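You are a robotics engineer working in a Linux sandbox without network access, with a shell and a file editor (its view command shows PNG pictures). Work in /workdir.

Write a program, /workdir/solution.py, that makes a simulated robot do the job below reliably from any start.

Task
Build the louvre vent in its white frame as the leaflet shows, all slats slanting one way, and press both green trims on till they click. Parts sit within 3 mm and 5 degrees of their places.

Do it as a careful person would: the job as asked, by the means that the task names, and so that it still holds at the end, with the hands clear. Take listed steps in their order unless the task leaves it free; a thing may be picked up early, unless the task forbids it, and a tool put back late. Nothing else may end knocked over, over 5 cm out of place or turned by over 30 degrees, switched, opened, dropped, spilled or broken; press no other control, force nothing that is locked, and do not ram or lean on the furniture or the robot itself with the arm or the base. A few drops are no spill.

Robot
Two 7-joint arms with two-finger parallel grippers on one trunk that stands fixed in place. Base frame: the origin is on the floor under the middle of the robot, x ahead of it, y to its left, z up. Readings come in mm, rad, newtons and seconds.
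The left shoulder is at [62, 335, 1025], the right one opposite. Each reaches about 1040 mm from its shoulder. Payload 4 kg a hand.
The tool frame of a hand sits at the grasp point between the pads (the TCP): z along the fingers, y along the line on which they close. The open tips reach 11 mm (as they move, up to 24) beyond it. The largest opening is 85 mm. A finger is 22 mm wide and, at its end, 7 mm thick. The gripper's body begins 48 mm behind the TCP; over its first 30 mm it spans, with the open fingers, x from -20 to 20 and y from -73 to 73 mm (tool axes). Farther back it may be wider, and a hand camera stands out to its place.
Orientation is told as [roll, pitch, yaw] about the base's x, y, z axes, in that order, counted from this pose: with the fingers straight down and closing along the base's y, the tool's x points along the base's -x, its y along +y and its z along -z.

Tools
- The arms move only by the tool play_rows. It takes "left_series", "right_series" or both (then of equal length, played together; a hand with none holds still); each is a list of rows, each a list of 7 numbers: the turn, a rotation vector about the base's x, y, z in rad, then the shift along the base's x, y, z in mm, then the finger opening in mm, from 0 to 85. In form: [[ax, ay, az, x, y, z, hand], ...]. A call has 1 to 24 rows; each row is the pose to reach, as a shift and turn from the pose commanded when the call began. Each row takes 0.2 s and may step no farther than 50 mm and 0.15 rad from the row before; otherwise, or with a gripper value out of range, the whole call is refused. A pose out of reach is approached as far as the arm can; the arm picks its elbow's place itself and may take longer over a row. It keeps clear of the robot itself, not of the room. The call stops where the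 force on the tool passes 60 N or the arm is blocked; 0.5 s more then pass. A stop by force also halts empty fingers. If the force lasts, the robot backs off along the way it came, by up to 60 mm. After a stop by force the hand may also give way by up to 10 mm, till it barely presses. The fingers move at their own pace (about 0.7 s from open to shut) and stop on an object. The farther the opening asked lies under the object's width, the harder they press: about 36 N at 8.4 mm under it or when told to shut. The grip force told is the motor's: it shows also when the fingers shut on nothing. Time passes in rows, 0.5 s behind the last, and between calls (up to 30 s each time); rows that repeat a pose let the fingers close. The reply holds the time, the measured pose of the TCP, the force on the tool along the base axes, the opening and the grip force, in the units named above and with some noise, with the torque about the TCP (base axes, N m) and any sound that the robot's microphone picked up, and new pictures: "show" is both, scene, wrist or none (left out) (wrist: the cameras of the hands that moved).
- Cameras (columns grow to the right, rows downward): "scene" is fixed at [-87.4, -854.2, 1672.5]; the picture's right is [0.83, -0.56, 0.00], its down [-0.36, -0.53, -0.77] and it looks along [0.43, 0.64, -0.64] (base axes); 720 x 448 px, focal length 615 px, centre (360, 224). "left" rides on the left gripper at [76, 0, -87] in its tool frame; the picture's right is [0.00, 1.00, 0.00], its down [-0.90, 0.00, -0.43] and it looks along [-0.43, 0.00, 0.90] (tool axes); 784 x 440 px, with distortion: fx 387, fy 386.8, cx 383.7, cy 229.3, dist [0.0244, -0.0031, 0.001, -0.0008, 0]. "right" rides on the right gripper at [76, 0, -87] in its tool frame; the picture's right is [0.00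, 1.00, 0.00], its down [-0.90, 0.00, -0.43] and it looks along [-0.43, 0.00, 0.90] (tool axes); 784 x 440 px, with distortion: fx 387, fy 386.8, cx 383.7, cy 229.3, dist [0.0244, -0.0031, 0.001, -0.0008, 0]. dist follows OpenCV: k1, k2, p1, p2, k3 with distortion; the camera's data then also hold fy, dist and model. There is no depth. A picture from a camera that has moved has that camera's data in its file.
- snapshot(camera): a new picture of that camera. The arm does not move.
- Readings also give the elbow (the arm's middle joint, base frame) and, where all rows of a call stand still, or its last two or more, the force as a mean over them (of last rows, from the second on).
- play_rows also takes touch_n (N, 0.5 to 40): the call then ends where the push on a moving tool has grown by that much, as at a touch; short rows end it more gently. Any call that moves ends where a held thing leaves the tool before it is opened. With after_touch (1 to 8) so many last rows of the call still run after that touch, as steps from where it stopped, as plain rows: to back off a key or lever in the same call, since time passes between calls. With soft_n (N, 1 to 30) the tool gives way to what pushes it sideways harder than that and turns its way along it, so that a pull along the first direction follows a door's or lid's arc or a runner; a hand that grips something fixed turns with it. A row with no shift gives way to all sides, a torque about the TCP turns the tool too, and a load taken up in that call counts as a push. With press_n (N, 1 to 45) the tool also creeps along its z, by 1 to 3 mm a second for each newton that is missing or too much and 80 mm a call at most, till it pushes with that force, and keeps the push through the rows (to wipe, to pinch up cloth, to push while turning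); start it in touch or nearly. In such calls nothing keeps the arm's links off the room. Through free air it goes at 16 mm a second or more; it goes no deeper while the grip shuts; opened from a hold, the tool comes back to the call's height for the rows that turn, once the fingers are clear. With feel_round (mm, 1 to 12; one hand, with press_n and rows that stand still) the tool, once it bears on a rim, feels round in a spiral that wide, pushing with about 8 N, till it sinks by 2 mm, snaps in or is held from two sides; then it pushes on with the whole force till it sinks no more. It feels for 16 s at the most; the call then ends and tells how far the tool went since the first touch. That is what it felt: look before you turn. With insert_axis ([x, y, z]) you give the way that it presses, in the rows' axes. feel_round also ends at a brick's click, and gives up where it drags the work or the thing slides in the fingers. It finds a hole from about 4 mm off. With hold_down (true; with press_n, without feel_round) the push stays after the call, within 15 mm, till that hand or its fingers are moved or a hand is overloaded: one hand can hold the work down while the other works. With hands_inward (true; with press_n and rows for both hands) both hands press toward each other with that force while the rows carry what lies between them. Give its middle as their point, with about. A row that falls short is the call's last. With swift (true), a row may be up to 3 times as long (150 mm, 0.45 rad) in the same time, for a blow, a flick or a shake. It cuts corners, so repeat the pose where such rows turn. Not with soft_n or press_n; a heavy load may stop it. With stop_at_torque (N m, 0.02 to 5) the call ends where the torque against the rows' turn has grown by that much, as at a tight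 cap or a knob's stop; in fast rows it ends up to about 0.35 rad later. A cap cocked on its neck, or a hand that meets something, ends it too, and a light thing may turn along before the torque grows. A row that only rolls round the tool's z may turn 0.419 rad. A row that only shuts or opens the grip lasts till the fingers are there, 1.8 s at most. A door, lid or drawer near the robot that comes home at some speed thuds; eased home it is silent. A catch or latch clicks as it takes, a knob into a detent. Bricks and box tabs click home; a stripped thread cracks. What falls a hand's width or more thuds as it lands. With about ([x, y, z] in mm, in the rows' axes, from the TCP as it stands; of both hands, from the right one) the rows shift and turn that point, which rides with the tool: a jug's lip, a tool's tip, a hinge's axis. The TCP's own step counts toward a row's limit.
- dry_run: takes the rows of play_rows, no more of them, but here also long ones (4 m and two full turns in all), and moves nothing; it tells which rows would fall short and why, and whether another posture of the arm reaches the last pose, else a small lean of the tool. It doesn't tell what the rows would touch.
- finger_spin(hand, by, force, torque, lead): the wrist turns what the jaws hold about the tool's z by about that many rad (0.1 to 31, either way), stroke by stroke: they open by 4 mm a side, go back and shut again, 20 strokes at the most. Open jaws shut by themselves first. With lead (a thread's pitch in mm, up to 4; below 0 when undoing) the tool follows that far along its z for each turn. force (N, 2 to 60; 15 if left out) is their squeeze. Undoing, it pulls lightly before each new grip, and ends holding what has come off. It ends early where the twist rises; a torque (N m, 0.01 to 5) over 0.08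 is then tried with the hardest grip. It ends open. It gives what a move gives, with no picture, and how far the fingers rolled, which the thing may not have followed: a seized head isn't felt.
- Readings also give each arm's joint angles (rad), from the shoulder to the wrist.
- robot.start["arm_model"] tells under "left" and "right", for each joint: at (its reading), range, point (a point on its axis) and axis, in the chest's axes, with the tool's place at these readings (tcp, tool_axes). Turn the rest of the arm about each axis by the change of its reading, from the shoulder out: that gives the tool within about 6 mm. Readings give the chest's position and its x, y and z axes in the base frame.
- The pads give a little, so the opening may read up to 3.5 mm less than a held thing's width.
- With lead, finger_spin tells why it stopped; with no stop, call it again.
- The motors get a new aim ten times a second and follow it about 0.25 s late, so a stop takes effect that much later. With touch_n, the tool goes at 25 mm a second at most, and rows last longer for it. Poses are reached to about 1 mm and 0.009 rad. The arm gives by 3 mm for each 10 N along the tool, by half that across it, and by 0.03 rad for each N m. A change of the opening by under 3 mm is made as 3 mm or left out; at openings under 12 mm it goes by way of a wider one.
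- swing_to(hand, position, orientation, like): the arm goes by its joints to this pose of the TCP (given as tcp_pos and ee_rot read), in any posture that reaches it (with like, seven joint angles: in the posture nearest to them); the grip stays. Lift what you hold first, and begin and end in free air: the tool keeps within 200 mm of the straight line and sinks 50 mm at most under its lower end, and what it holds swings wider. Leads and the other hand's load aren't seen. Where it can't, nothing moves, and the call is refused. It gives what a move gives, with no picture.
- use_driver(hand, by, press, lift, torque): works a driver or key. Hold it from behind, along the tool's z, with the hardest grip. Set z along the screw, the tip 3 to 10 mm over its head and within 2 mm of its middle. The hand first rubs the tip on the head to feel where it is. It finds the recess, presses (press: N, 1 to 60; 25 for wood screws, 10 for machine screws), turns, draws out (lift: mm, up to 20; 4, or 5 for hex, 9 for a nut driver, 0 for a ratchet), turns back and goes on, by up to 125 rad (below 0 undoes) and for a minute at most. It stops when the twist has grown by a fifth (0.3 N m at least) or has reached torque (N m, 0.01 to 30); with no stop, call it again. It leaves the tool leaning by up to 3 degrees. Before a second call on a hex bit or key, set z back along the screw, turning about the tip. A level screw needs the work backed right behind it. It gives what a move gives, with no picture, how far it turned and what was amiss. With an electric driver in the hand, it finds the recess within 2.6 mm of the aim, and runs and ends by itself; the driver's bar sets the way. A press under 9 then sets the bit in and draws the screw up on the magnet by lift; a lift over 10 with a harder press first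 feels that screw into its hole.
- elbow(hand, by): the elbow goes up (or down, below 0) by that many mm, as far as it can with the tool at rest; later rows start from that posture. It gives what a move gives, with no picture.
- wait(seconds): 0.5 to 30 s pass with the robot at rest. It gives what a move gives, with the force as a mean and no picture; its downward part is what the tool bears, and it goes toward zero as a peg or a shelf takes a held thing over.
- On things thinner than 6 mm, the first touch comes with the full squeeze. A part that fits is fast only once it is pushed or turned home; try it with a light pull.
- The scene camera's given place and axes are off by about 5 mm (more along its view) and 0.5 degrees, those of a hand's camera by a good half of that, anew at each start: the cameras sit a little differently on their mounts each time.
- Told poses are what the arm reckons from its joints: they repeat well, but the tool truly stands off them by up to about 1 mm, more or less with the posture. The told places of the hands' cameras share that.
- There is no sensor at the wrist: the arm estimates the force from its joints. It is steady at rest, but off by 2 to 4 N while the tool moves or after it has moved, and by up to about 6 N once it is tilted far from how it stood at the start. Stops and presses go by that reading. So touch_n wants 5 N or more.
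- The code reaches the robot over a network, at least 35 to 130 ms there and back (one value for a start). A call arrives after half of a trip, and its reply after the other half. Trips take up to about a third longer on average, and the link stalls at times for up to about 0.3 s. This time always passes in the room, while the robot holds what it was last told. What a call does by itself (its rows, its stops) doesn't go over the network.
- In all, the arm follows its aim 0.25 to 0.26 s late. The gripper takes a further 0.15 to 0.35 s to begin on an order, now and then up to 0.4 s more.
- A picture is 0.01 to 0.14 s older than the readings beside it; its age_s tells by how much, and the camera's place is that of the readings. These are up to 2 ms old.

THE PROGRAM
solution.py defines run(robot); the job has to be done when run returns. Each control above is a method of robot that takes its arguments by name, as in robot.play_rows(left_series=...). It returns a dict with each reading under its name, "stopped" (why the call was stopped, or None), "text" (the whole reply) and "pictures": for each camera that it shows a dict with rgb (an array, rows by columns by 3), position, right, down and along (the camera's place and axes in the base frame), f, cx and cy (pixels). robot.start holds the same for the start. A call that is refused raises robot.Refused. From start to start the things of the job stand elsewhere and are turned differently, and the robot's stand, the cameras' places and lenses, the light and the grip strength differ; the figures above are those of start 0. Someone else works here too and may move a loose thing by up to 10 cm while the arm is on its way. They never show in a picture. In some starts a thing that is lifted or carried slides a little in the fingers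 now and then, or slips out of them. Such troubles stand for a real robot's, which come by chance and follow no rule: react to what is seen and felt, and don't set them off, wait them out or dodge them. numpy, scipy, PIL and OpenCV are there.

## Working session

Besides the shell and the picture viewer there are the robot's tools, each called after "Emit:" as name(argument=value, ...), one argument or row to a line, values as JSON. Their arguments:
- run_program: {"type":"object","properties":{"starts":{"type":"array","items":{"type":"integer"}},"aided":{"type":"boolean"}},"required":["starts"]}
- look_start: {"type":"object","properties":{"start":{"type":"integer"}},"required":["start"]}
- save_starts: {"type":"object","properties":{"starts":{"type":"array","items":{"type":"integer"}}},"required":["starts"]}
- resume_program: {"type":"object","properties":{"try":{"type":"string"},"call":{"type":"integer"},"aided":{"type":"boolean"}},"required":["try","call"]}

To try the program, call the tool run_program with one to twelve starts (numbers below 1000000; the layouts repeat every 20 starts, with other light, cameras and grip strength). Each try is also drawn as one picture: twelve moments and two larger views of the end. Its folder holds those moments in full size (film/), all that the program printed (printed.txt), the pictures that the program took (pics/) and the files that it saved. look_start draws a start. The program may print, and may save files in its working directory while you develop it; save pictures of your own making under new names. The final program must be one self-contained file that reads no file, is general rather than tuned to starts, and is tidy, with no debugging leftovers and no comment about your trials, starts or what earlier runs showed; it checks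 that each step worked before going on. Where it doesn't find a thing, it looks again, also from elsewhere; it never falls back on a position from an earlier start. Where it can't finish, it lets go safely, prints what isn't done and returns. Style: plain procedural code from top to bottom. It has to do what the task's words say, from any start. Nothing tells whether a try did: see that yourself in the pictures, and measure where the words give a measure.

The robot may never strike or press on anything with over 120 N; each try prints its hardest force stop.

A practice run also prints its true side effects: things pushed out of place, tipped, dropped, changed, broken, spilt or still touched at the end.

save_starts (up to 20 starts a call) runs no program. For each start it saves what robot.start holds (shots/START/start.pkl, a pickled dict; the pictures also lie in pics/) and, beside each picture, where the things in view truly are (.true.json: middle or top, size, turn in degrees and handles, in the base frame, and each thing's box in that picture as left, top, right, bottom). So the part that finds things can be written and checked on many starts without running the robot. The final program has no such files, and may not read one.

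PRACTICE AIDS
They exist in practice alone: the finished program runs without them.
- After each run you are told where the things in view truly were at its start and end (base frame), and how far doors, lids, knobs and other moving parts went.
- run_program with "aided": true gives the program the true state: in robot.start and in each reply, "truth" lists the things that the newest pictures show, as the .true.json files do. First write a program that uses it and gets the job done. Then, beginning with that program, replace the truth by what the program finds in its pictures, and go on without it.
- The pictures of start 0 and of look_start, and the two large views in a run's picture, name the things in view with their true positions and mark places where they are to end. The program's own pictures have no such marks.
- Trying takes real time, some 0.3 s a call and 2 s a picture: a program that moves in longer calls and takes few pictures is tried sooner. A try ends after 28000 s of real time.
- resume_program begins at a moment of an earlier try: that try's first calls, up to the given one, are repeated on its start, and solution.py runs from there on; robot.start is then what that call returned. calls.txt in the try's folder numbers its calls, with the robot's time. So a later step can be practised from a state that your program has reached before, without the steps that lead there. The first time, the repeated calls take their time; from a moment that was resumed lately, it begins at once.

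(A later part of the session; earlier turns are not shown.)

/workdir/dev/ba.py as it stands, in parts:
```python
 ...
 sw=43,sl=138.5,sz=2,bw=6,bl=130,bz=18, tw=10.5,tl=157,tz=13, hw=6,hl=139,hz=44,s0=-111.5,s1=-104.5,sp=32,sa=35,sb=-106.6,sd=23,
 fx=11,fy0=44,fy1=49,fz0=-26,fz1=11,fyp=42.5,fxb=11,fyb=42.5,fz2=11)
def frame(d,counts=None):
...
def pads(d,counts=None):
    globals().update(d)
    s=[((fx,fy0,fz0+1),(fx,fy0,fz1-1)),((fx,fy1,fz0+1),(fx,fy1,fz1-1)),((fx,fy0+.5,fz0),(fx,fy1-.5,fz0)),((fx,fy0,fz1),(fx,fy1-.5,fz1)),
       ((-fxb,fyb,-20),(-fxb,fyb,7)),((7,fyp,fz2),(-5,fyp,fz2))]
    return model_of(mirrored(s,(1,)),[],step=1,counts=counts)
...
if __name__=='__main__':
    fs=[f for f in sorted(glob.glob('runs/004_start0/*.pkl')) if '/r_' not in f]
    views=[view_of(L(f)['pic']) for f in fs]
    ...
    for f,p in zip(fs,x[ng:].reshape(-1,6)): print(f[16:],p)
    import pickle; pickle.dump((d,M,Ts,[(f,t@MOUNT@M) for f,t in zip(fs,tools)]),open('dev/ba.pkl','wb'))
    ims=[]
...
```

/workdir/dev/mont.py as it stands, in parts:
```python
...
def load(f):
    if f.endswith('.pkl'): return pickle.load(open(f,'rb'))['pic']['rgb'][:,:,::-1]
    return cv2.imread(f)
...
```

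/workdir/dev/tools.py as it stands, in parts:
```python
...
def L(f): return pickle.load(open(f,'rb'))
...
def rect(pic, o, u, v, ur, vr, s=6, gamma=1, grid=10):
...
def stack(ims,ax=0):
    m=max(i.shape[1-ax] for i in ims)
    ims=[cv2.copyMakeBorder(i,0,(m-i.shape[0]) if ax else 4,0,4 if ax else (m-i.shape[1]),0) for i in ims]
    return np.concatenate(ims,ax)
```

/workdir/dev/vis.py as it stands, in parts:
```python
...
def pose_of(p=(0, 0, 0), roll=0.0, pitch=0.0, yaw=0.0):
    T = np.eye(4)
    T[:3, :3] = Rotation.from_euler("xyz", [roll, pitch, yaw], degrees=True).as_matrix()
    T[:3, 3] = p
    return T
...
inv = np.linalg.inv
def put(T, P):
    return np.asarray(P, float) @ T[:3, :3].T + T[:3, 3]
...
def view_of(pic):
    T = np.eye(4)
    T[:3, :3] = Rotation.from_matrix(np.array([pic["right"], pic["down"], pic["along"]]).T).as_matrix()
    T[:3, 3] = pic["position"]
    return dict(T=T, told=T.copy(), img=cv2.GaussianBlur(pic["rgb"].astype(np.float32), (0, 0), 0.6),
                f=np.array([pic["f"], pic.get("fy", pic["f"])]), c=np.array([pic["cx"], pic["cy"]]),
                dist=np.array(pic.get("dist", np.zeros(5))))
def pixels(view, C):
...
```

```bash
cd /workdir; cat $(ls -d runs/* | tail -1)/printed.txt | cut -c1-600
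```

```text
big t=6.3 [499.9, 99.3, 949.9] [0.004, 0.0, 1.567] F[-2.8, -0.1, 0.7] cam [499.83 100.82 949.22] [ 0.08 -0.01 89.81] age 0.025
still t=7.1 [499.9, 99.4, 949.6] [0.005, 0.0, 1.569] F[-2.3, -0.7, 0.6] cam [499.94 100.94 948.83] [ 0.12 -0.02 89.91] age 0.046
still t=7.9 [499.9, 99.4, 949.7] [0.005, 0.0, 1.569] F[-2.4, -0.7, 0.4] cam [499.86 100.93 949.02] [ 0.11 -0.02 89.9 ] age 0.048
still t=8.7 [499.9, 99.4, 949.7] [0.005, 0.0, 1.569] F[-2.3, -0.6, 0.4] cam [499.86 100.93 949.02] [ 0.11 -0.02 89.9 ] age 0.05
[0, 0, 0, 0.5, 0, 0] t=9.4 [499.9, 99.4, 949.7] [0.005, 0.0, 1.569] F[-2.2, -0.7, 0.5] cam [499.86 100.93 948.92] [ 0.11 -0.02 89.9 ] age 0.052
   still t=10.2 [499.9, 99.4, 949.7] [0.005, 0.0, 1.569] F[-2.3, -0.6, 0.4] cam [499.86 100.93 949.02] [ 0.11 -0.02 89.9 ] age 0.03
[0, 0, 0, 0, 0.3, 0] t=11.0 [500.6, 100.4, 949.9] [0.005, 0.0, 1.569] F[0.1, -1.4, 0.8] cam [500.54 101.69 948.8 ] [ 0.12  0.   89.91] age 0.032
   still t=11.8 [500.5, 100.3, 949.8] [0.005, 0.0, 1.569] F[0.1, -1.6, 0.7] cam [500.44 101.51 948.72] [ 0.12 -0.01 89.9 ] age 0.043
[0, 0, 0.002, 0, 0, 0] t=12.5 [500.5, 100.3, 949.8] [0.005, 0.0, 1.569] F[0.1, -1.4, 0.8] cam [500.45 101.5  948.8 ] [ 0.12 -0.   89.9 ] age 0.045
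   still t=13.3 [500.5, 100.3, 949.8] [0.005, 0.0, 1.569] F[0.1, -1.5, 0.7] cam [500.45 101.5  948.8 ] [ 0.12 -0.   89.9 ] age 0.047
[0.003, 0, 0, 0, 0, 0] t=14.1 [500.4, 100.2, 949.7] [0.0, -0.007, 1.567] F[-0.7, -0.3, 1.2] cam [500.32 101.58 948.8 ] [-0.17 -0.45 89.88] age 0.048
   still t=14.8 [500.4, 100.2, 949.9] [0.0, -0.007, 1.569] F[-0.8, -0.3, 1.2] cam [500.31 101.56 948.97] [-0.19 -0.43 89.91] age 0.05
[0, 0, 0, 0, 0, -30] t=15.6 [501.2, 100.0, 919.5] [0.0, -0.007, 1.569] F[-0.3, -1.4, 1.4] cam [501.1  101.34 918.77] [-0.14 -0.43 89.93] age 0.052
   still t=16.4 [500.8, 100.2, 919.9] [0.0, -0.007, 1.569] F[-0.3, -1.3, 1.5] cam [500.76 101.51 919.14] [-0.18 -0.41 89.92] age 0.054
[0, 0, 0, 0, 0, 30] t=17.2 [500.1, 100.5, 950.2] [-0.002, -0.007, 1.569] F[-0.1, -1.0, 0.8] cam [499.75 101.91 949.23] [-0.22 -0.4  89.92] age 0.022
   still t=18.0 [500.3, 100.5, 949.8] [0.0, -0.007, 1.569] F[-0.1, -1.1, 1.1] cam [499.98 101.86 948.88] [-0.17 -0.44 89.92] age 0.04
[0, 0, 0, -1, -1, 0] t=18.8 [499.2, 99.0, 949.5] [0.0, -0.007, 1.569] F[-0.4, -0.5, 2.0] cam [498.97 100.16 948.58] [-0.15 -0.44 89.9 ] age 0.039
   still t=19.6 [499.2, 98.9, 949.6] [0.0, -0.007, 1.569] F[-0.2, -0.6, 2.2] cam [498.9  100.16 948.67] [-0.17 -0.43 89.9 ] age 0.04
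40 21.1 40.3 0.1
20 22.4 20.3 0.0
12 23.6 12.5 0.0
3 24.8 2.9 0.1
0 26.1 0.0 28.9
t: 26.1
left_tcp_pos: [499.2, 98.9, 949.6]
left_ee_rot: [0.0, -0.007, 1.569]
left_force: [-0.3, -0.5, 2.2]
left_mean force: [-0.17, -0.53, 2.24]
left_ft_torque: [-0.04, 0.14, 0.16]
left_finger_gap: 0.0
left_gripper_force: 28.9
left_joint angles: [0.494, 0.524, 0.014, 1.473, 0.0, 1.148, 1.091]
left_elbow: [248.1, 235.0, 1388.9]
right_tcp_pos: [400.2, -450.5, 1049.6]
right_ee_rot: [0.0, 0.002, 1.573]
right_force: [0.7, 2.1, -0.1]
right_mean force: [0.67, 2.12, -0.12]
right_ft_torque: [-0.31, 0.09, 0.07]
right_finger_gap: 85.3
right_gripper_force: 0.0
right_joint angles: [0.243, 0.147, 0.684, 1.717, -0.094, 1.311, -1.11]
right_elbow: [124.9, -321.0, 1440.0]
left joints allow a turn about the tool's z of: [2.793, -5.061]
chest position: [-0.0, -0.1, 1024.6]
chest axes: [[1.0, 0.0, 0.0], [0.0, 1.0, 0.0], [0.0, 0.0, 1.0]]
{'stopped': None, 'text': 'left hand would fall short: row 1 (row 1: joint 4 at its end (1 is at the shoulder); short by 181.0 mm and 0.0 rad; no clear posture reaches the last pose from here)', 'left hand would fall short': 'row 1 (row 1: joint 4 at its end (1 is at the shoulder); short by 181.0 mm and 0.0 rad; no clear posture reaches the last pose from here)', 'pictures': {}}
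```

```bash
cd /workdir; sed -i "s/fz0=-26,fz1=11/fz0=-27,fz1=9.6/; s/(-fxb,fyb,-20)/(-fxb,fyb,-15)/" dev/ba.py; python3 dev/ba.py | sed -n '11,12p'; cat > t.py <<'EOF'
import sys,glob,json; sys.path.insert(0,'dev')
from tools import L,stack
from vis import *
np.set_printoptions(precision=2,suppress=True,linewidth=220)
def feat(v):
    l=np.log(cv2.GaussianBlur(v['img'],(0,0),0.8).clip(0,255)+6)
    return np.stack([l[...,1],l[...,2]-l[...,0],l[...,1]-(l[...,0]+l[...,2])/2],-1)
rows={}
for s in range(20):
    d=L(f'shots/{s}/start.pkl'); th=json.load(open(f'shots/{s}/pics/000_scene.true.json'))['things']
    for h in ('left','right','scene'):
        v=view_of(d['pictures'][h]); F=feat(v)
        def samp(P):
            q=np.round(pixels(v,put(inv(v['T']),P))).astype(int); ok=(q>0).all(1)&(q[:,0]<F.shape[1])&(q[:,1]<(285 if h!='scene' else 448))
            return F[q[ok,1],q[ok,0]]
        fr=[t for t in th if t['name']=='louvre frame'][0]['centre']
        g=np.array([(x+fr[0],y+fr[1],740) for x in range(-200,100,10) for y in range(-400,400,10)]); t=samp(g); t=t[(t[:,1]>np.percentile(t[:,1],60)-.1)]
        tab=np.median(t,0); rows.setdefault(('table',h),[]).append(tab)
        for t in th:
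            if h=='scene' or t['name']=='louvre leaflet': continue
            T=pose_of(t['centre'][:2]+[740],yaw=t['yaw']); u=np.linspace(-120,120,40)
            P={'insect screen':[(a,0,18) for a in u],'slat holder':[(a,0,44) for a in u],'cover trim':[(a,3,12) for a in u],'louvre frame':[(a,-44,3) for a in u],'louvre slat':[(0,a/4,38) for a in u]}[t['name']]
            x=samp(put(T,P))
            if len(x)>20: rows.setdefault((t['name'],h),[]).append(np.median(x,0)-tab)
            if t['name']=='slat holder':
                x=samp(put(T,[(a,0,5) for a in u]))
                if len(x)>20: rows.setdefault(('holder low',h),[]).append(np.median(x,0)-tab)
            if t['name']=='insect screen':
                x=samp(put(T,[(a,b,3) for a in u for b in (-28,28)]))
                if len(x)>20: rows.setdefault(('mesh',h),[]).append(np.median(x,0)-tab)
            if t['name']=='louvre slat':
                x=samp(put(T,[(-15,b+a/60,22) for a in u for b in (-38,38)]))
                if len(x)>20: rows.setdefault(('rack',h),[]).append(np.median(x,0)-tab)
for k,r in sorted(rows.items()):
    r=np.array(r); print(k,len(r),np.percentile(r,3,axis=0),np.median(r,0),np.percentile(r,97,axis=0))
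EOF
python3 t.py
```

```text
10 0.12359763553993669 [ 2.87  2.12 -1.26 -0.   -0.02  0.3 ]
{'wz': 35.47, 'wo': 65.12, 'wi': 62.13, 'eo': 143.21, 'ei': 140.13, 'px': 44.09, 'py': 157.0, 'pz': 62.06, 'r0': 44.54, 'r1': 48.05, 'ry': 132.05, 'ox': 33.96, 'oy': 128.07, 'fz': 2.2, 'sw': 43.0, 'sl': 138.69, 'sz': 3.17, 'bw': 6.0, 'bl': 130.0, 'bz': 17.13, 'tw': 10.4, 'tl': 157.11, 'tz': 11.34, 'hw': 5.98, 'hl': 139.04, 'hz': 43.31, 's0': -112.21, 's1': -104.95, 'sp': 32.0, 'sa': 32.37, 'sb': -107.52, 'sd': 23.0, 'fx': 11.0, 'fy0': 44.16, 'fy1': 49.31, 'fz0': -26.98, 'fz1': 10.27, 'fyp': 42.5, 'fxb': 11.0, 'fyb': 42.75, 'fz2': 10.07}
('cover trim', 'left') 33 [ 0.05 -0.2   0.28] [ 0.18 -0.18  0.33] [ 0.25 -0.15  0.37]
('cover trim', 'right') 19 [ 0.16 -0.19  0.29] [ 0.2  -0.18  0.33] [ 0.26 -0.15  0.34]
('holder low', 'left') 32 [-1.14 -0.34 -0.01] [-0.58 -0.21 -0.01] [-0.3  -0.13 -0.  ]
('holder low', 'right') 21 [-1.   -0.33 -0.01] [-0.48 -0.24 -0.  ] [-0.22 -0.11  0.01]
('insect screen', 'left') 15 [-0.13 -0.35  0.  ] [ 0.55 -0.35  0.01] [ 0.63 -0.32  0.02]
('louvre frame', 'left') 18 [ 0.42 -0.4   0.01] [ 0.53 -0.39  0.01] [ 0.64 -0.36  0.02]
('louvre frame', 'right') 16 [ 0.4  -0.39  0.01] [ 0.58 -0.38  0.01] [ 0.63 -0.34  0.02]
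('louvre slat', 'left') 41 [-0.6  -0.54 -0.01] [-0.48 -0.34  0.  ] [-0.06 -0.27  0.01]
('louvre slat', 'right') 127 [-0.6  -0.58 -0.01] [-0.32 -0.31  0.  ] [ 0.18 -0.25  0.01]
('mesh', 'left') 19 [-0.17 -0.33  0.  ] [-0.04 -0.31  0.01] [ 0.08 -0.3   0.01]
('rack', 'left') 94 [-0.51 -0.97  0.  ] [-0.18 -0.86  0.04] [ 0.12 -0.46  0.07]
('rack', 'right') 134 [-0.37 -0.93  0.01] [-0.1  -0.85  0.04] [ 0.09 -0.39  0.07]
('slat holder', 'left') 32 [-0.57 -0.34 -0.01] [-0.46 -0.33 -0.  ] [-0.3  -0.15  0.  ]
('slat holder', 'right') 16 [-0.57 -0.34 -0.01] [-0.46 -0.33  0.  ] [-0.28 -0.32  0.01]
('table', 'left') 20 [4.51 0.18 0.01] [4.67 0.29 0.04] [4.89 0.37 0.06]
('table', 'right') 20 [4.54 0.15 0.01] [4.67 0.26 0.03] [4.91 0.38 0.06]
('table', 'scene') 20 [4.29 0.17 0.01] [4.46 0.27 0.03] [4.72 0.4  0.06]
```

```bash
cd /workdir; cat > t.py <<'EOF'
import sys,glob,json; sys.path.insert(0,'dev')
from tools import *
from vis import *
for s in range(20):
    d=L(f'shots/{s}/start.pkl'); print(s,d['left_joint angles'],d['right_joint angles'])
d,M,Ts,vs=L('dev/ba.pkl')
def cam(n):
    p=dict(L('runs/004_start0/'+n+'.pkl')['pic']); T=[t for f,t in vs if n+'.' in f][0]
    p.update(position=T[:3,3],right=T[:3,0],down=T[:3,1],along=T[:3,2]); return p
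T=Ts[1]; i1=rect(cam('s_end'),put(T,[0,0,3]),T[:3,0],T[:3,1],(-50,50),(105,145),s=7)
T=Ts[2]; i2=rect(cam('t_end'),put(T,[0,0,11.4]),T[:3,1],T[:3,0],(125,165),(-15,15),s=14)
g=[L('runs/005_start0/g%d.pkl'%k)['pic']['rgb'][:,200:580,::-1] for k in (20,12,3)]
g=[(255*(i/255.)**.6).astype(np.uint8) for i in g]
cv2.imwrite('m0.png',stack([stack([i1,i2],1),stack(g,1)]))
EOF
python3 t.py
```

```text
0 [0.347, 0.431, -0.358, 1.393, 0.15, 1.344, 2.433] [0.372, 0.539, 0.956, 1.337, -0.436, 1.48, -2.59]
1 [-0.447, 0.689, -1.114, 1.45, 0.618, 1.384, 2.454] [-0.627, 0.553, -1.321, 1.438, 0.534, 1.553, 2.478]
2 [0.691, 0.319, -0.087, 1.532, 0.03, 1.292, 2.36] [-0.88, 0.663, -1.592, 1.623, 0.663, 1.541, 2.402]
3 [0.202, 0.36, -0.471, 1.346, 0.161, 1.473, 2.478] [-0.819, 0.579, -1.492, 1.52, 0.578, 1.571, 2.482]
4 [0.244, 0.342, -0.389, 1.354, 0.129, 1.47, 2.513] [-0.787, 0.602, -1.484, 1.536, 0.599, 1.55, 2.445]
5 [-0.209, 0.496, -0.723, 1.529, 0.339, 1.244, 2.578] [-0.539, 0.583, -1.199, 1.543, 0.548, 1.391, 2.44]
6 [0.759, 0.358, -0.061, 1.401, 0.023, 1.381, 2.321] [0.504, 0.351, 1.025, 1.503, -0.3, 1.454, -2.615]
7 [0.258, 0.426, -0.466, 1.405, 0.192, 1.354, 2.412] [-0.698, 0.309, -1.306, 1.569, 0.298, 1.492, 2.524]
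8 [0.443, 0.489, -0.284, 1.4, 0.138, 1.274, 2.405] [0.829, 0.466, 1.304, 1.616, -0.456, 1.41, -2.618]
9 [0.712, 0.33, -0.075, 1.499, 0.026, 1.312, 2.351] [0.422, 0.668, 1.164, 1.312, -0.606, 1.534, -2.468]
10 [0.457, 0.353, -0.442, 1.457, 0.152, 1.365, 2.234] [2.131, -0.681, 1.363, 1.606, 0.665, 1.672, 2.396]
11 [0.675, 0.302, -0.082, 1.564, 0.024, 1.278, 2.381] [-0.712, 0.654, -1.454, 1.571, 0.651, 1.499, 2.375]
12 [0.74, 0.424, -0.126, 1.485, 0.054, 1.236, 2.267] [0.387, 0.168, 0.812, 1.552, -0.12, 1.475, -2.71]
13 [0.74, 0.382, -0.075, 1.539, 0.03, 1.222, 2.323] [0.445, 0.649, 1.21, 1.393, -0.602, 1.501, -2.41]
14 [-0.141, 0.361, -0.529, 1.393, 0.182, 1.435, 2.758] [-0.204, 0.29, -0.819, 1.452, 0.211, 1.489, 2.531]
15 [0.288, 0.436, -0.438, 1.403, 0.185, 1.344, 2.41] [-0.836, 0.583, -1.511, 1.529, 0.583, 1.571, 2.48]
16 [0.625, 0.742, 0.002, 0.709, -0.002, 1.691, 2.519] [2.122, -0.714, 1.347, 1.651, 0.693, 1.651, 2.368]
17 [0.068, 0.314, -0.539, 1.475, 0.162, 1.395, 2.525] [-0.859, 0.572, -1.52, 1.524, 0.571, 1.583, 2.498]
18 [0.393, 0.468, -0.347, 1.363, 0.157, 1.335, 2.398] [0.689, 0.504, 1.194, 1.51, -0.469, 1.445, -2.62]
19 [0.642, 0.457, -0.318, 1.429, 0.145, 1.276, 2.169] [0.021, 0.452, 0.749, 1.354, -0.304, 1.449, -2.429]
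```

View /workdir/m0.png

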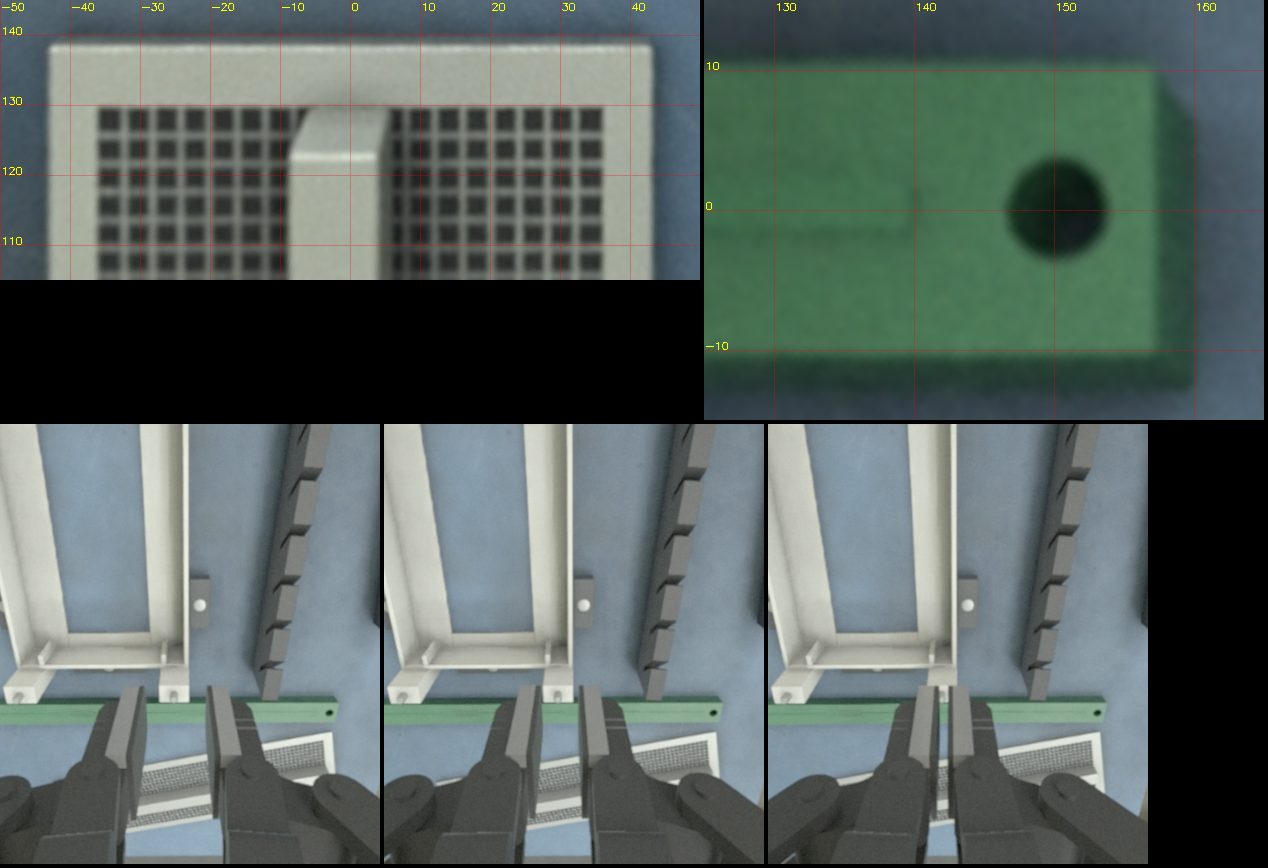

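```bash
mkdir -p /workdir/src; cd /workdir; cat > src/a_geo.py <<'EOF'
"""Builds the louvre vent: screen, two slat holders, eight slats, two trims.

Lengths are in mm and angles in degrees; a pose is a 4 x 4 matrix. In a part's own axes x runs
across it, y along it and z up from its underside. The frame's x points away from the robot.
"""
import itertools

import cv2
import numpy as np
from scipy.spatial.transform import Rotation

inv = np.linalg.inv
norm = np.linalg.norm


# ---------------------------------------------------------------- poses

def pose(p=(0, 0, 0), roll=0.0, pitch=0.0, yaw=0.0):
    T = np.eye(4)
    T[:3, :3] = Rotation.from_euler("xyz", [roll, pitch, yaw], degrees=True).as_matrix()
    T[:3, 3] = p
    return T


def nudge(d):
    """The pose for three shifts and a rotation vector."""
    T = np.eye(4)
    T[:3, :3] = Rotation.from_rotvec(np.radians(d[3:])).as_matrix()
    T[:3, 3] = d[:3]
    return T


def offset(A, B):
    """The nudge that leads from A to B, in A's axes."""
    D = inv(A) @ B
    return np.r_[D[:3, 3], np.degrees(Rotation.from_matrix(D[:3, :3]).as_rotvec())]


def put(T, points):
    return np.asarray(points, float) @ T[:3, :3].T + T[:3, 3]


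def shifted(T, by):
    return pose(by) @ T


def wrap(angle):
    return (angle + 180) % 360 - 180


def heading(v):
    return np.degrees(np.arctan2(v[1], v[0]))


# ---------------------------------------------------------------- shapes

def loop(corners):
    return list(zip(corners, corners[1:] + corners[:1]))


def mirrored(pairs, axes=(0, 1)):
    for axis in axes:
        flip = 1 - 2 * np.eye(3)[axis]
        pairs = pairs + [(flip * p, flip * q) for p, q in pairs]
    return pairs


def box_edges(lo, hi):
    corners = list(itertools.product(*zip(lo, hi)))
    return [(corners[i], corners[i | b]) for i in range(8) for b in (1, 2, 4) if not i & b]


def shape(edges, boxes, step=3.0):
    """Points along a thing's edges, to match with pictures, and the boxes that it fills."""
    points, tangents = [], []
    for p, q in np.array(edges, float):
        length = norm(q - p)
        n = max(1, int(length / (step if length > 30 else step / 2)))
        points += [p + (q - p) * (k + 0.5) / n for k in range(n)]
        tangents += [(q - p) / length] * n
    return {"points": np.array(points), "tangents": np.array(tangents),
            "boxes": np.sort(np.array(boxes, float).reshape(-1, 2, 3), axis=1)}


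def frame_shape():
    edges = [((65, 0, 36), (65, 143, 36)), ((62, 0, 36), (62, 140, 36)),
             ((0, 143, 36), (44, 143, 36)), ((0, 140, 36), (44, 140, 36)),
             ((44.7, 139, 36), (44.7, 132, 36)), ((48, 139, 36), (48, 132, 36)),
             ((44.7, 132, 36), (48, 132, 36)), ((34, 0, 3), (34, 128, 3)), ((0, 128, 3), (34, 128, 3)),
             ((65, 157, 0), (65, 157, POST_TOP)), ((65, 143, 36), (65, 143, POST_TOP)),
             ((44, 157, 12), (44, 157, POST_TOP)), ((44, 143, 36), (44, 143, POST_TOP))]
    edges += loop([(44, 143, POST_TOP), (65, 143, POST_TOP), (65, 157, POST_TOP), (44, 157, POST_TOP)])
    boxes = [((62, 0, 0), (65, 143, 36)), ((0, 140, 0), (65, 143, 36)), ((44, 143, 0), (65, 157, POST_TOP)),
             ((44.7, 132, 0), (48, 140, 36)), ((34, 0, 0), (65, 143, 3)), ((0, 128, 0), (65, 143, 3)),
             ((51.5, 147, 0), (57.5, 153, PIN_TOP)), ((65, 78, 0), (82, 122, 12)), ((0, 143, 0), (30, 160, 12))]
    return shape(mirrored(edges), mirrored(boxes))


def screen_shape():
    edges = [((43, 0, 3), (43, 138.5, 3)), ((0, 138.5, 3), (43, 138.5, 3)),
             ((6, 0, 18), (6, 130, 18)), ((0, 130, 18), (6, 130, 18))]
    return shape(mirrored(edges), [((-43, -138.5, 0), (43, 138.5, 3)), ((-6, -130, 0), (6, 130, 18))])


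def holder_shape():
    """The slots' mouths lean toward -y."""
    slope = np.tan(np.radians(SLANT))
    edges = [(p, q) for p, q in box_edges((-6, -139, 0), (6, 139, 44)) if p[2] == 0]
    middles = FIRST_SLOT - SLOT_PITCH * np.arange(8)
    for a, b in zip(np.r_[139, middles - 4.9], np.r_[middles + 2.35, -139]):
        edges += loop([(-6, a, 44), (6, a, 44), (6, b, 44), (-6, b, 44)])
    for y, x, side in itertools.product(middles, (-6, 6), (-2.35, 2.35)):
        edges.append(((x, y + side + 6 * slope, 38), (x, y + side + 18 * slope, 26)))
    return shape(edges, [((-6, -139, 0), (6, 139, 44))])


def trim_shape():
    edges = box_edges((-10.5, -157, 0), (10.5, 157, 12))
    ring = [(3.6 * np.cos(a), 150 + 3.6 * np.sin(a), 12) for a in np.radians(np.arange(0, 360, 30))]
    return shape(edges + mirrored(loop(ring), (1,)), [((-10.5, -157, 0), (10.5, 157, 12))])


def slat_shape():
    box = (-1.5, -60.5, 0), (1.5, 60.5, 42)
    return shape(box_edges(*box), [box], step=2.0)


def pad_shape():
    """The edges of the wide open finger pads, in the tool's axes."""
    edges = [((11, 44.16, -26), (11, 44.16, 9)), ((11, 49.3, -26), (11, 49.3, 9)),
             ((11, 44.7, -27), (11, 48.8, -27)), ((11, 44.2, 10.3), (11, 48.8, 10.3)),
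             ((-11, 42.75, -15), (-11, 42.75, 7)), ((7, 42.5, 10.1), (-5, 42.5, 10.1))]
    return shape(mirrored(edges, (1,)), [], step=1.0)


def tip_reach(opening):
    """How far the fingertips reach beyond the TCP."""
    return np.sqrt(57.5 ** 2 - (opening / 2 - 5.7) ** 2) - 33.7


def hand_shape(opening):
    y, tip = opening / 2, tip_reach(opening)
    finger = [((-11, y, tip - 38), (11, y + 7, tip)), ((-8, y, tip - 20), (8, y + 12, tip - 6)),
              ((-13, y, tip - 40), (13, y + 18, tip - 20)), ((-14, y + 2, tip - 62), (14, y + 33, tip - 40)),
              ((-20, 0, -100), (20, 73, -48)), ((-45, 0, -330), (45, 45, -100)), ((45, 0, -170), (100, 30, -100))]
    edges = [e for box in mirrored(finger, (1,)) for e in box_edges(*box)]
    return shape(edges, mirrored(finger, (1,)), step=6.0)


SLANT = 32.5        # the slots' lean from upright
SLOT_PITCH = 32.0
FIRST_SLOT = 109.85  # the middle of the leftmost slot at the holder's top
SLOT_DEPTH = 24.0   # from there along the slot to a seated slat's lower edge
FLOOR, WALL_TOP, POST_TOP, PIN_TOP = 3.0, 36.0, 62.6, 70.0
SHAPES = {"frame": frame_shape(), "screen": screen_shape(), "holder": holder_shape(),
          "trim": trim_shape(), "slat": slat_shape(), "pads": pad_shape()}
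MOUNT = pose((76, 0, -87), pitch=-25.5) @ pose(yaw=90)   # a hand's camera in its tool axes
FINGERS_DOWN = pose(pitch=180)
EOF
cat > src/b_vis.py <<'EOF'


# ---------------------------------------------------------------- matching shapes with pictures

def view_of(picture):
    T = pose(picture["position"])
    axes = np.array([picture["right"], picture["down"], picture["along"]]).T
    T[:3, :3] = Rotation.from_matrix(axes).as_matrix()
    return {"pose": T, "image": cv2.GaussianBlur(picture["rgb"].astype(np.float32), (0, 0), 0.6),
            "focal": np.array([picture["f"], picture.get("fy", picture["f"])]),
            "centre": np.array([picture["cx"], picture["cy"]]),
            "dist": picture.get("dist", np.zeros(5)), "hands": []}


def pixels(view, T, points):
    """Where the points of a thing at T show in the picture, and which of them lie inside it."""
    C = put(inv(view["pose"]) @ T, points)
    depth = np.maximum(C[..., 2], 1.0)
    x, y = np.clip(C[..., 0] / depth, -2, 2), np.clip(C[..., 1] / depth, -2, 2)
    k1, k2, p1, p2, k3 = view["dist"]
    r2 = x * x + y * y
    gain = 1 + r2 * (k1 + r2 * (k2 + r2 * k3))
    u = x * gain + 2 * p1 * x * y + p2 * (r2 + 2 * x * x)
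    v = y * gain + p1 * (r2 + 2 * y * y) + 2 * p2 * x * y
    q = np.stack([u, v], -1) * view["focal"] + view["centre"]
    size = np.array(view["image"].shape[1::-1])
    return q, (C[..., 2] > 20) & (q > 3).all(-1) & (q < size - 4).all(-1)


def hidden(view, T, points, things, margin=0.0):
    """Which points of a thing at T lie behind the things, given as (shape, pose)."""
    behind = np.zeros(len(points), bool)
    for other, at in things:
        P = put(inv(at) @ T, points)
        ray = put(inv(at), view["pose"][:3, 3]) - P
        ray[np.abs(ray) < 1e-9] = 1e-9
        for lo, hi in other["boxes"]:
            a, b = (lo - margin - P) / ray, (hi + margin - P) / ray
            near, far = np.minimum(a, b).max(1), np.maximum(a, b).min(1)
            behind |= (near < far) & (far > 0) & (near < 1)
    return behind


def scan(view, form, T, reach, others):
    """The picture's contrast across each visible edge point, in half pixels out to reach."""
    q, ok = pixels(view, T, form["points"])
    P, D, q = form["points"][ok], form["tangents"][ok], q[ok]
    along = pixels(view, T, P + D)[0] - q
    distance = norm(put(T, P) - view["pose"][:3, 3], axis=1)
    ok = norm(along, axis=1) > 0.25 * view["focal"][0] / distance
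    ok &= ~hidden(view, T, P, [(form, T)], -0.15) & ~hidden(view, T, P, others, -0.15)
    ok &= ~hidden(view, T, P, view["hands"], 0.5)
    P, q, along = P[ok], q[ok], along[ok] / norm(along[ok], axis=1, keepdims=True)
    across = along[:, ::-1] * [1, -1]
    steps = np.arange(-reach - 0.5, reach + 0.75, 0.5)
    strip = np.zeros((len(P), len(steps), 3), np.float32)
    for side in range(-2, 3) if len(P) else ():
        grid = ((q + side * along)[:, None] + steps[:, None] * across[:, None]).astype(np.float32)
        strip += cv2.remap(view["image"], grid, None, cv2.INTER_CUBIC, borderMode=cv2.BORDER_REPLICATE) / 5
    contrast = norm(strip[:, 2:] - strip[:, :-2], axis=-1)
    level = strip[:, 1:-1].mean(-1) + 40
    moves = [((pixels(view, T @ nudge(0.1 * d), P)[0] - q) * across).sum(1) / 0.1 for d in np.eye(6)]
    return contrast, level, np.array(moves).T


def scan_all(views, form, T, reach, others):
    return [np.concatenate(part) for part in zip(*[scan(v, form, T, reach, others) for v in views])]


def nearest_edges(contrast, level, within):
    """For each edge point, the distance in pixels to the picture's edge, and how far to trust it."""
    steps = (np.arange(contrast.shape[1]) - contrast.shape[1] // 2) / 2
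    merit = np.zeros(contrast.shape)
    mid = contrast[:, 1:-1]
    merit[:, 1:-1] = mid * (mid >= contrast[:, :-2]) * (mid > contrast[:, 2:])
    merit *= np.exp(-(steps / within) ** 2) * (np.abs(steps) <= within)
    i, k = np.arange(len(contrast)), np.clip(merit.argmax(1), 1, len(steps) - 2)
    a, b, c = contrast[i, k - 1], contrast[i, k], contrast[i, k + 1]
    miss = steps[k] + np.clip(0.25 * (a - c) / np.minimum(a - 2 * b + c, -1e-6), -0.5, 0.5)
    return miss, np.clip((b / level[i, k] - 0.02) / 0.04, 0, 1) * (merit[i, k] > 0)


def sweep(views, form, T, axes, span, others):
    """Tries a grid of nudges along some axes, ever finer, for the one that lays most edges on edges."""
    for _ in range(4):
        moves = scan_all(views, form, T, 1, others)[2][:, axes]
        if len(moves) < 10:
            break
        swing = np.maximum(np.percentile(np.abs(moves), 98, axis=0) * span, 0.1)
        step = max(0.6, (np.prod(2 * swing) / 6000) ** (1 / len(axes)))
        reach = int(min(swing.sum(), 120)) + 3
        contrast, level, moves = scan_all(views, form, T, reach, others)
        response = contrast / (contrast + 0.08 * level)
        response = cv2.dilate(response, np.ones((1, 2 * int(step) + 1), np.uint8))
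        response[:, [0, -1]] = response.mean()
        ticks = np.ceil(swing / step)
        grid = np.array(list(itertools.product(*[np.arange(-n, n + 1) / n for n in ticks])))
        index = np.rint(2 * (grid * span @ moves[:, axes].T + reach)).astype(int).clip(0, 4 * reach)
        score = response[np.arange(len(response)), index].mean(1) - 0.002 * (grid ** 2).sum(1)
        best = np.zeros(6)
        best[axes] = grid[score.argmax()] * span
        T = T @ nudge(best)
        if step <= 0.6:
            break
        span = np.minimum(span, 2 * span / ticks)
    return T


def locate(views, form, guess, spread, others=(), stages=([0, 5], [1], [0, 5])):
    """Fits a shape's edges to pictures, within about spread (six numbers, own axes) of the guess.

    Returns the pose, the share of the visible edge points that match, and the doubt left per axis.
    """
    T, spread = guess, np.array(spread, float)
    for axes in stages:
        T = sweep(views, form, T, axes, spread[axes], others)
    for within in (3.0, 2.0, 1.5, 1.5):
        contrast, level, moves = scan_all(views, form, T, 4, others)
        if len(moves) < 10:
            return guess, 0.0, spread
        miss, trust = nearest_edges(contrast, level, within)
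        d, pull = np.zeros(6), offset(T, guess) / spread ** 2
        for _ in range(5):
            weight = trust / (1 + (3 * (miss - moves @ d) / within) ** 2)
            stiffness = moves.T @ (moves * weight[:, None]) + np.diag(spread ** -2.0)
            d = np.linalg.solve(stiffness, moves.T @ (weight * miss) + pull)
        T = T @ nudge(d)
    match = float(np.mean(trust * (np.abs(miss - moves @ d) < 0.8)))
    return T, match, np.sqrt(np.diag(inv(stiffness)))


def camera_mount(views):
    """A hand camera's true place in the tool's axes, from pictures of the wide open fingers."""
    views = [dict(v, pose=MOUNT, hands=[]) for v in views]
    T, match, _ = locate(views, SHAPES["pads"], np.eye(4), (5, 5, 5, 0.3, 0.3, 0.3), stages=([0, 1, 2],))
    return inv(T) @ MOUNT, match


# ---------------------------------------------------------------- finding things on the table

def colour_masks(view):
    """Masks from 0 to 1 of the parts' colours, taken relative to the blue table top."""
    if "masks" not in view:
        r, g, b = np.log(cv2.GaussianBlur(view["image"], (0, 0), 0.7).clip(0, 255) + 6).transpose(2, 0, 1)
        blue, green = b - r, g - (r + b) / 2
        table = blue > np.percentile(blue, 95) - 0.12
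        light, blue, green = [c - np.median(c[table]) for c in (g, blue, green)]
        leafy = np.clip((green - 0.08) / 0.12, 0, 1)
        brown = np.clip((-0.5 - blue) / 0.15, 0, 1)
        grey = np.clip((-0.12 - blue) / 0.12, 0, 1) * (1 - leafy) * (1 - brown)
        view["masks"] = {"green": leafy, "brown": brown, "grey": grey,
                         "white": grey * np.clip((light + 0.05) / 0.25, 0, 1),
                         "dark": np.maximum(grey, np.clip((-0.55 - light) / 0.2, 0, 1) * (1 - leafy) * (1 - brown))
                         * np.clip((0.15 - light) / 0.25, 0, 1)}
    return view["masks"]


def plan_map(views, colour, heights, area, cell, others=()):
    """A map of the table (rows: x, columns: y): 1 where the colour shows at all heights, -1 where
    it doesn't, 0 where no picture tells."""
    xs, ys = np.arange(*area[0], cell), np.arange(*area[1], cell)
    low = np.full(len(xs) * len(ys), np.inf, np.float32)
    for view, z in itertools.product(views, heights):
        P = np.stack(np.broadcast_arrays(xs[:, None], ys, z), -1).reshape(-1, 3)
        q, ok = pixels(view, np.eye(4), P)
        ok[ok] = ~hidden(view, np.eye(4), P[ok], view["hands"] + list(others), 1.0)
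        q = np.rint(q[ok]).astype(int)
        low[ok] = np.minimum(low[ok], colour_masks(view)[colour][q[:, 1], q[:, 0]])
    return np.where(np.isinf(low), 0, 2 * low - 1).reshape(len(xs), len(ys)).astype(np.float32)


def rectangles(chart, area, cell, size, hole=(0, 0), rim=7.0, count=3):
    """The best places (score up to 1, x, y, yaw) of a rectangle with a free rim on a map."""
    n = int((np.hypot(*size) / 2 + rim) / cell) + 2
    gx, gy = np.mgrid[-n:n + 1, -n:n + 1] * cell
    best, turn = np.full(chart.shape, -1.0), np.zeros(chart.shape)
    for yaw in np.arange(-90, 90, 2.0):
        c, s = np.cos(np.radians(yaw)), np.sin(np.radians(yaw))
        u, v = np.abs(c * gx + s * gy), np.abs(c * gy - s * gx)
        out = np.maximum(u - size[0] / 2, v - size[1] / 2)
        within = np.maximum(u - hole[0] / 2, v - hole[1] / 2) < 0
        body = (out <= 0) & ~within
        free = ((out > 2) & (out <= rim + 2)) | within
        ends = (u <= size[0] / 2) & (np.abs(out) < 12) & (v > size[1] / 2 - 12)
        kernel = 0.55 * body / body.sum() - 0.3 * free / free.sum() - 0.15 * ends * np.sign(v - size[1] / 2) / ends.sum()
        score = cv2.filter2D(chart, -1, kernel.astype(np.float32), borderType=cv2.BORDER_CONSTANT)
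        turn[score > best] = yaw
        best = np.maximum(best, score)
    found = []
    X, Y = np.mgrid[:chart.shape[0], :chart.shape[1]] * cell
    for _ in range(count):
        i = np.unravel_index(best.argmax(), best.shape)
        found.append((best[i], area[0][0] + X[i], area[1][0] + Y[i], turn[i]))
        c, s = np.cos(np.radians(turn[i])), np.sin(np.radians(turn[i]))
        dx, dy = X - X[i], Y - Y[i]
        best[(np.abs(c * dx + s * dy) < size[0] * 0.9) & (np.abs(c * dy - s * dx) < size[1] * 0.7)] = -1
    return found
EOF
cat > t.py <<'EOF'
import sys,glob,json,time; sys.path.insert(0,'dev')
from tools import L,stack
exec(open('src/a_geo.py').read()+open('src/b_vis.py').read())
np.set_printoptions(precision=2,suppress=True,linewidth=220)
H=hand_shape(85)
for s in range(20):
    d=L(f'shots/{s}/start.pkl'); th=json.load(open(f'shots/{s}/pics/000_scene.true.json'))['things']
    fr=[t for t in th if t['name']=='louvre frame'][0]['centre']; F=pose(fr[:2]+[740])
    out=''
    for h in ('left','right'):
        v=view_of(d['pictures'][h]); M,m=camera_mount([v])
        tool=v['pose']@inv(MOUNT); dt=np.array(d[h+'_tcp_pos'])-tool[:3,3]
        v['pose']=tool@M; v['hands']=[(H,tool)]
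        if h=='left':
            t0=time.time(); area=((200,900),(-500,550))
            ch=plan_map([v],'white',(743,),area,3); r=rectangles(ch,area,3,(130,290),(68,256),count=2)
            T,mm,db=locate([v],SHAPES['frame'],pose((r[0][1],r[0][2],740),yaw=r[0][3]),(15,15,8,.5,.5,4),stages=([0,5],[1,2],[0,2,5]))
            out+=f"{s} {offset(MOUNT,M)} {m:.2f} | {r[0][0]:.2f} {r[1][0]:.2f} {np.array(r[0][1:])-[fr[0],fr[1],0]} {offset(F,T)} {mm:.2f} tcp {dt} {time.time()-t0:.1f}"
        else: out+=f" R {m:.2f}"
    print(out)
EOF
python3 t.py
```

```text
0 [ 2.42  1.99 -1.29 -0.09  0.18  0.22] 0.91 | 0.71 0.33 [ 2. 11.  0.] [ 0.21  2.6  -0.29  0.09 -0.12  0.12] 0.98 tcp [ 0.3  -1.75  0.62] 0.9 R 0.92
1 [ 2.56 -3.13 -3.52 -0.04  0.06 -0.31] 0.93 | 0.67 0.28 [0. 4. 0.] [ 0.61 -1.18 -1.53 -0.25  0.2   0.07] 0.95 tcp [-1.19  0.38  1.2 ] 0.9 R 0.92
2 [-1.37  1.9  -3.39  0.06  0.19 -0.13] 0.91 | 0.48 0.39 [-4.  7.  0.] [-3.54  0.05 -2.1   0.06  0.2  -0.12] 0.98 tcp [ 2.35 -0.08  1.03] 0.7 R 0.91
3 [-3.05  0.35 -0.06 -0.14  0.03 -0.05] 0.91 | 0.54 0.53 [  0. -12.   0.] [-2.06  0.17 -0.98  0.07  0.23  0.03] 0.98 tcp [ 1.43 -0.01  0.94] 0.7 R 0.90
4 [ 1.48 -0.11 -5.41  0.16  0.1   0.47] 0.92 | 0.67 0.54 [2. 8. 0.] [-0.02  0.37 -1.64  0.04  0.21  0.1 ] 0.96 tcp [-0.7   0.55  0.79] 0.7 R 0.93
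5 [ 3.06 -2.38 -3.71  0.08  0.15  0.13] 0.90 | 0.62 0.27 [2. 7. 0.] [ 1.12 -0.46 -1.15 -0.02  0.02 -0.04] 0.98 tcp [-1.55  0.64  0.97] 0.8 R 0.91
6 [ 0.16 -2.13 -0.15 -0.    0.19 -0.01] 0.90 | 0.65 0.48 [-2. 10.  0.] [-1.69  0.82 -0.63 -0.09  0.13 -0.01] 0.98 tcp [ 1.35 -1.33  1.07] 0.8 R 0.91
7 [ 2.86  1.08 -1.27  0.31  0.06  0.02] 0.92 | 0.54 0.25 [0. 8. 0.] [ 1.48  1.86 -0.33 -0.04 -0.2   0.05] 0.98 tcp [-1.   -1.5   0.82] 0.7 R 0.90
8 [-1.23  0.18 -6.19  0.22 -0.07 -0.25] 0.93 | 0.66 0.52 [1. 7. 0.] [ 0.62  1.05 -1.44  0.06  0.09  0.04] 0.99 tcp [-1.35 -0.5   0.95] 0.8 R 0.93
9 [ 1.69  0.88  1.11 -0.05  0.18  0.3 ] 0.91 | 0.63 0.54 [-2.  7.  0.] [-1.61  1.82 -1.25  0.04  0.15  0.07] 0.98 tcp [ 1.32 -1.12  1.02] 0.8 R 0.91
10 [ 2.23  3.46 -4.57  0.03 -0.09 -0.25] 0.92 | 0.50 0.46 [119.  28.  -4.] [123.46  23.9   -2.81   0.     1.44  -0.27] 0.35 tcp [ 1.4  -1.58  0.9 ] 0.6 R 0.93
11 [ 2.51 -0.39 -2.14  0.1   0.18  0.09] 0.92 | 0.53 0.30 [-3.  8.  0.] [-2.25 -1.19 -2.03 -0.01  0.28 -0.01] 0.96 tcp [0.93 1.52 1.03] 0.7 R 0.93
12 [-0.15  0.89 -7.73  0.05 -0.13  0.31] 0.93 | 0.33 0.25 [-3.  6.  0.] [-2.36  0.35 -1.79 -0.03  0.24  0.07] 0.91 tcp [2.19 0.12 0.89] 0.6 R 0.90
13 [-2.31 -1.99 -4.94  0.1   0.14  0.04] 0.93 | 0.57 0.26 [-1. 13.  0.] [-1.92  2.17 -1.03  0.16  0.2   0.2 ] 0.98 tcp [ 1.82 -1.59  1.32] 0.7 R 0.93
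14 [-1.21 -0.38  5.59  0.1  -0.06  0.1 ] 0.72 | 0.59 0.45 [1. 4. 0.] [-1.03 -1.67  1.71  0.11  0.14  0.08] 0.97 tcp [0.72 2.03 1.12] 0.8 R 0.92
15 [-0.09 -1.02  7.4  -0.04  0.26  0.41] 0.92 | 0.56 0.32 [-1.  8.  0.] [-0.33  1.03 -0.85 -0.04  0.14 -0.  ] 0.98 tcp [-0.68 -1.13  0.62] 0.8 R 0.94
16 [-1.06  1.33 -3.67  0.02  0.18  0.05] 0.92 | 0.58 0.21 [  1. -12.   0.] [ 0.65  1.49 -1.37  0.    0.16  0.21] 0.97 tcp [-1.27 -1.04  1.13] 0.7 R 0.91
17 [-0.34  2.08 -3.35  0.19  0.1  -0.22] 0.92 | 0.61 0.40 [0. 3. 0.] [-1.65 -1.26 -1.21 -0.12  0.23  0.11] 0.98 tcp [0.61 1.43 1.01] 0.8 R 0.93
18 [ 0.9   0.98  2.68  0.1  -0.   -0.05] 0.93 | 0.70 0.32 [2. 8. 0.] [ 0.78 -0.08 -0.32 -0.01  0.15  0.08] 0.99 tcp [-0.98 -0.34  0.63] 0.8 R 0.92
19 [-2.47  1.13 -2.66 -0.13  0.1  -0.03] 0.92 | 0.39 0.36 [131.  30.   0.] [131.89  41.98  -4.66   0.11   0.2    0.02] 0.21 tcp [ 1.2  -1.63  0.72] 0.6 R 0.93
```

```bash
cd /workdir; cat > src/c_mot.py <<'EOF'


# ---------------------------------------------------------------- the arms

OTHER = {"left": "right", "right": "left"}
SIDE = {"left": 1, "right": -1}
bot = {}      # the robot, its newest readings, the openings asked and the cameras' mounts
placed = {}   # name: (shape, pose) of each thing whose place is known


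def order(control, **arguments):
    reply = getattr(bot["robot"], control)(**arguments)
    bot["read"].update(reply)
    trace(control, arguments, reply)  #D
    return reply


def tool(hand):
    read = bot["read"]
    return pose(read[hand + "_tcp_pos"], *np.degrees(read[hand + "_ee_rot"])) @ FINGERS_DOWN


def opening(hand):
    return bot["read"][hand + "_finger_gap"]


def from_shoulder(hand, T):
    """From a hand's shoulder to its wrist, with the tool at T."""
    return put(T, (0, 0, -310)) - np.add(bot["read"]["chest position"], (62, 335 * SIDE[hand], 0))


def hand_yaw(T):
    _, _, z, w = Rotation.from_matrix((T @ FINGERS_DOWN)[:3, :3]).as_quat()
    return 2 * np.degrees(np.arctan2(z, w))


def strain(hand, T):
    """0 for a pose that the arm reaches with ease, over 1 for one that it may not reach."""
    arm = from_shoulder(hand, T)
    twist = abs(wrap(hand_yaw(T) - heading(arm) - 180))
    return max(0.0, (norm(arm) - 680) / 40, (twist - 125) / 25, (300 - norm(arm)) / 50)


def play(hand, poses, grip=None, **options):
    """Plays tool poses as rows."""
    if grip is not None:
        bot["grip"][hand] = grip
    start = tool(hand)
    rows = [[*Rotation.from_matrix(T[:3, :3] @ start[:3, :3].T).as_rotvec(), *(T - start)[:3, 3], bot["grip"][hand]]
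            for T in poses]
    return order("play_rows", **{hand + "_series": np.array(rows).tolist()}, **options)


def go(hand, goal, grip=None, step=35.0, **options):
    """Moves the tool straight to the goal, turning the way round that the wrist allows.

    Returns whether it got there without a stop.
    """
    for _ in range(4):
        start = tool(hand)
        yaws = hand_yaw(start), hand_yaw(goal)
        swing = wrap(heading(from_shoulder(hand, goal)) - heading(from_shoulder(hand, start)))
        wrist = np.degrees(bot["read"][hand + "_joint angles"][6])
        turn = min(wrap(yaws[1] - yaws[0]) + np.array([0, -360, 360]),
                   key=lambda a: max(abs(wrist - SIDE[hand] * (a - swing)), 165))
        leans = [pose(yaw=-yaw) @ T for yaw, T in zip(yaws, (start, goal))]
        lean = offset(*leans) * [0, 0, 0, 1, 1, 1]
        shift = (goal - start)[:3, 3]
        n = int(max(norm(shift) / step, (abs(turn) + norm(lean)) / 6.5)) + 1
        shares = np.arange(1, n + 1) / n if n < 3 else np.r_[0.4, np.arange(1, n), n - 0.4, n] / n
        poses = [pose(yaw=yaws[0] + turn * s) @ leans[0] @ nudge(lean * s) for s in shares[:24]]
        for T, s in zip(poses, shares):
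            T[:3, 3] = start[:3, 3] + shift * s
        if play(hand, poses, grip, **options)["stopped"]:
            return False
        if len(shares) <= 24:
            break
    left = offset(tool(hand), goal)
    log("  SHORT", hand, left) if norm(left[:3]) > 4 or norm(left[3:]) > 2 else 0  #D
    return norm(left[:3]) < 4 and norm(left[3:]) < 2


def set_fingers(hand, width):
    play(hand, [tool(hand)] * 2, width)


def look(hand):
    """A picture from a hand's camera, with the camera's true place and what both hands hide."""
    view = view_of(play(hand, [tool(hand)], show="wrist")["pictures"][hand])
    view["tool"] = view["pose"] @ inv(MOUNT)
    view["tool"][:3, 3] = tool(hand)[:3, 3]
    view["pose"] = view["tool"] @ bot["mount"][hand]
    view["hands"] = [(hand_shape(opening(hand)), view["tool"]),
                     (hand_shape(opening(OTHER[hand])), tool(OTHER[hand]))]
    view["hands"][0][0]["boxes"] = view["hands"][0][0]["boxes"][[0, 1, 2, 3, 4, 7, 8, 9, 10, 11]]
    keep(view, hand)  #D
    return view


def rest_pose(hand):
    """Out of the other hand's way, with its side of the table in view."""
    return pose((520, 25 + 365 * SIDE[hand], 1040), yaw=-90 * SIDE[hand]) @ FINGERS_DOWN


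def swing_to_rest(hand):
    """Also brings the arm into its plain posture, elbow up."""
    T = rest_pose(hand)
    like = [0.0, 0.5, 0.0, 1.3, 0.0, 1.3, -1.5 * SIDE[hand]]
    order("swing_to", hand=hand, position=T[:3, 3].tolist(), orientation=[0, 0, np.radians(hand_yaw(T))], like=like)
EOF
cat > dev/debug.py <<'EOF'


import pickle, time
np.set_printoptions(precision=2, suppress=True, linewidth=220)
DBG = {"n": 0, "calls": 0, "t0": time.time()}
def log(*a):
    print("[%d %.0f]" % (DBG["calls"], bot["read"].get("t", 0)), *[("%.2f" % x if isinstance(x, (float, np.floating)) else x) for x in a], flush=True)
def trace(control, arguments, reply):
    DBG["calls"] += 1
    extra = {k: v for k, v in reply.items() if not k.startswith(("left_", "right_", "chest", "left j", "right j")) and k not in ("t", "text", "pictures", "truth") and v}
    if extra: log("   reply", control, extra)
def keep(view, hand):
    DBG["n"] += 1
    view["id"] = DBG["n"]
    slim = {k: v for k, v in view.items() if k not in ("image", "masks", "hands")}
    slim["hands"] = [({"boxes": s["boxes"]}, T) for s, T in view["hands"]]
    rgb = bot["read"]["pictures"][hand]["rgb"]
    slim["jpg"] = cv2.imencode(".jpg", rgb[:, :, ::-1], [cv2.IMWRITE_JPEG_QUALITY, 97, cv2.IMWRITE_JPEG_SAMPLING_FACTOR, cv2.IMWRITE_JPEG_SAMPLING_FACTOR_444])[1]
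    slim["told"] = view_of(bot["read"]["pictures"][hand])["pose"]
    slim["read"] = {k: v for k, v in bot["read"].items() if k not in ("pictures", "arm_model")}
    slim["placed"] = {k: v[1] for k, v in placed.items()}
    slim["hand"] = hand; slim["call"] = DBG["calls"]; slim["mount"] = dict(bot["mount"])
    pickle.dump(slim, open("v%03d.pkl" % DBG["n"], "wb"))
EOF
cat > dev/build.sh <<'EOF'
#!/bin/bash
# usage: build.sh [extra file]  (dev build)
cd /workdir
cat src/a_geo.py dev/debug.py src/b_vis.py src/c_mot.py $(ls src/d_*.py src/e_*.py src/f_*.py 2>/dev/null) $1 > solution.py
python3 -m py_compile solution.py
EOF
chmod +x dev/build.sh
cat > dev/x_survey.py <<'EOF'
def run(robot):
    bot.update(robot=robot, read=dict(robot.start), grip={"left": 85, "right": 85}, mount={"left": MOUNT, "right": MOUNT})
    for hand in OTHER:
        swing_to_rest(hand)
        log(bot["read"][hand+"_joint angles"], tool(hand)[:3,3])
    for hand in OTHER: look(hand)
EOF
dev/build.sh dev/x_survey.py
```

```text
(no output)
```

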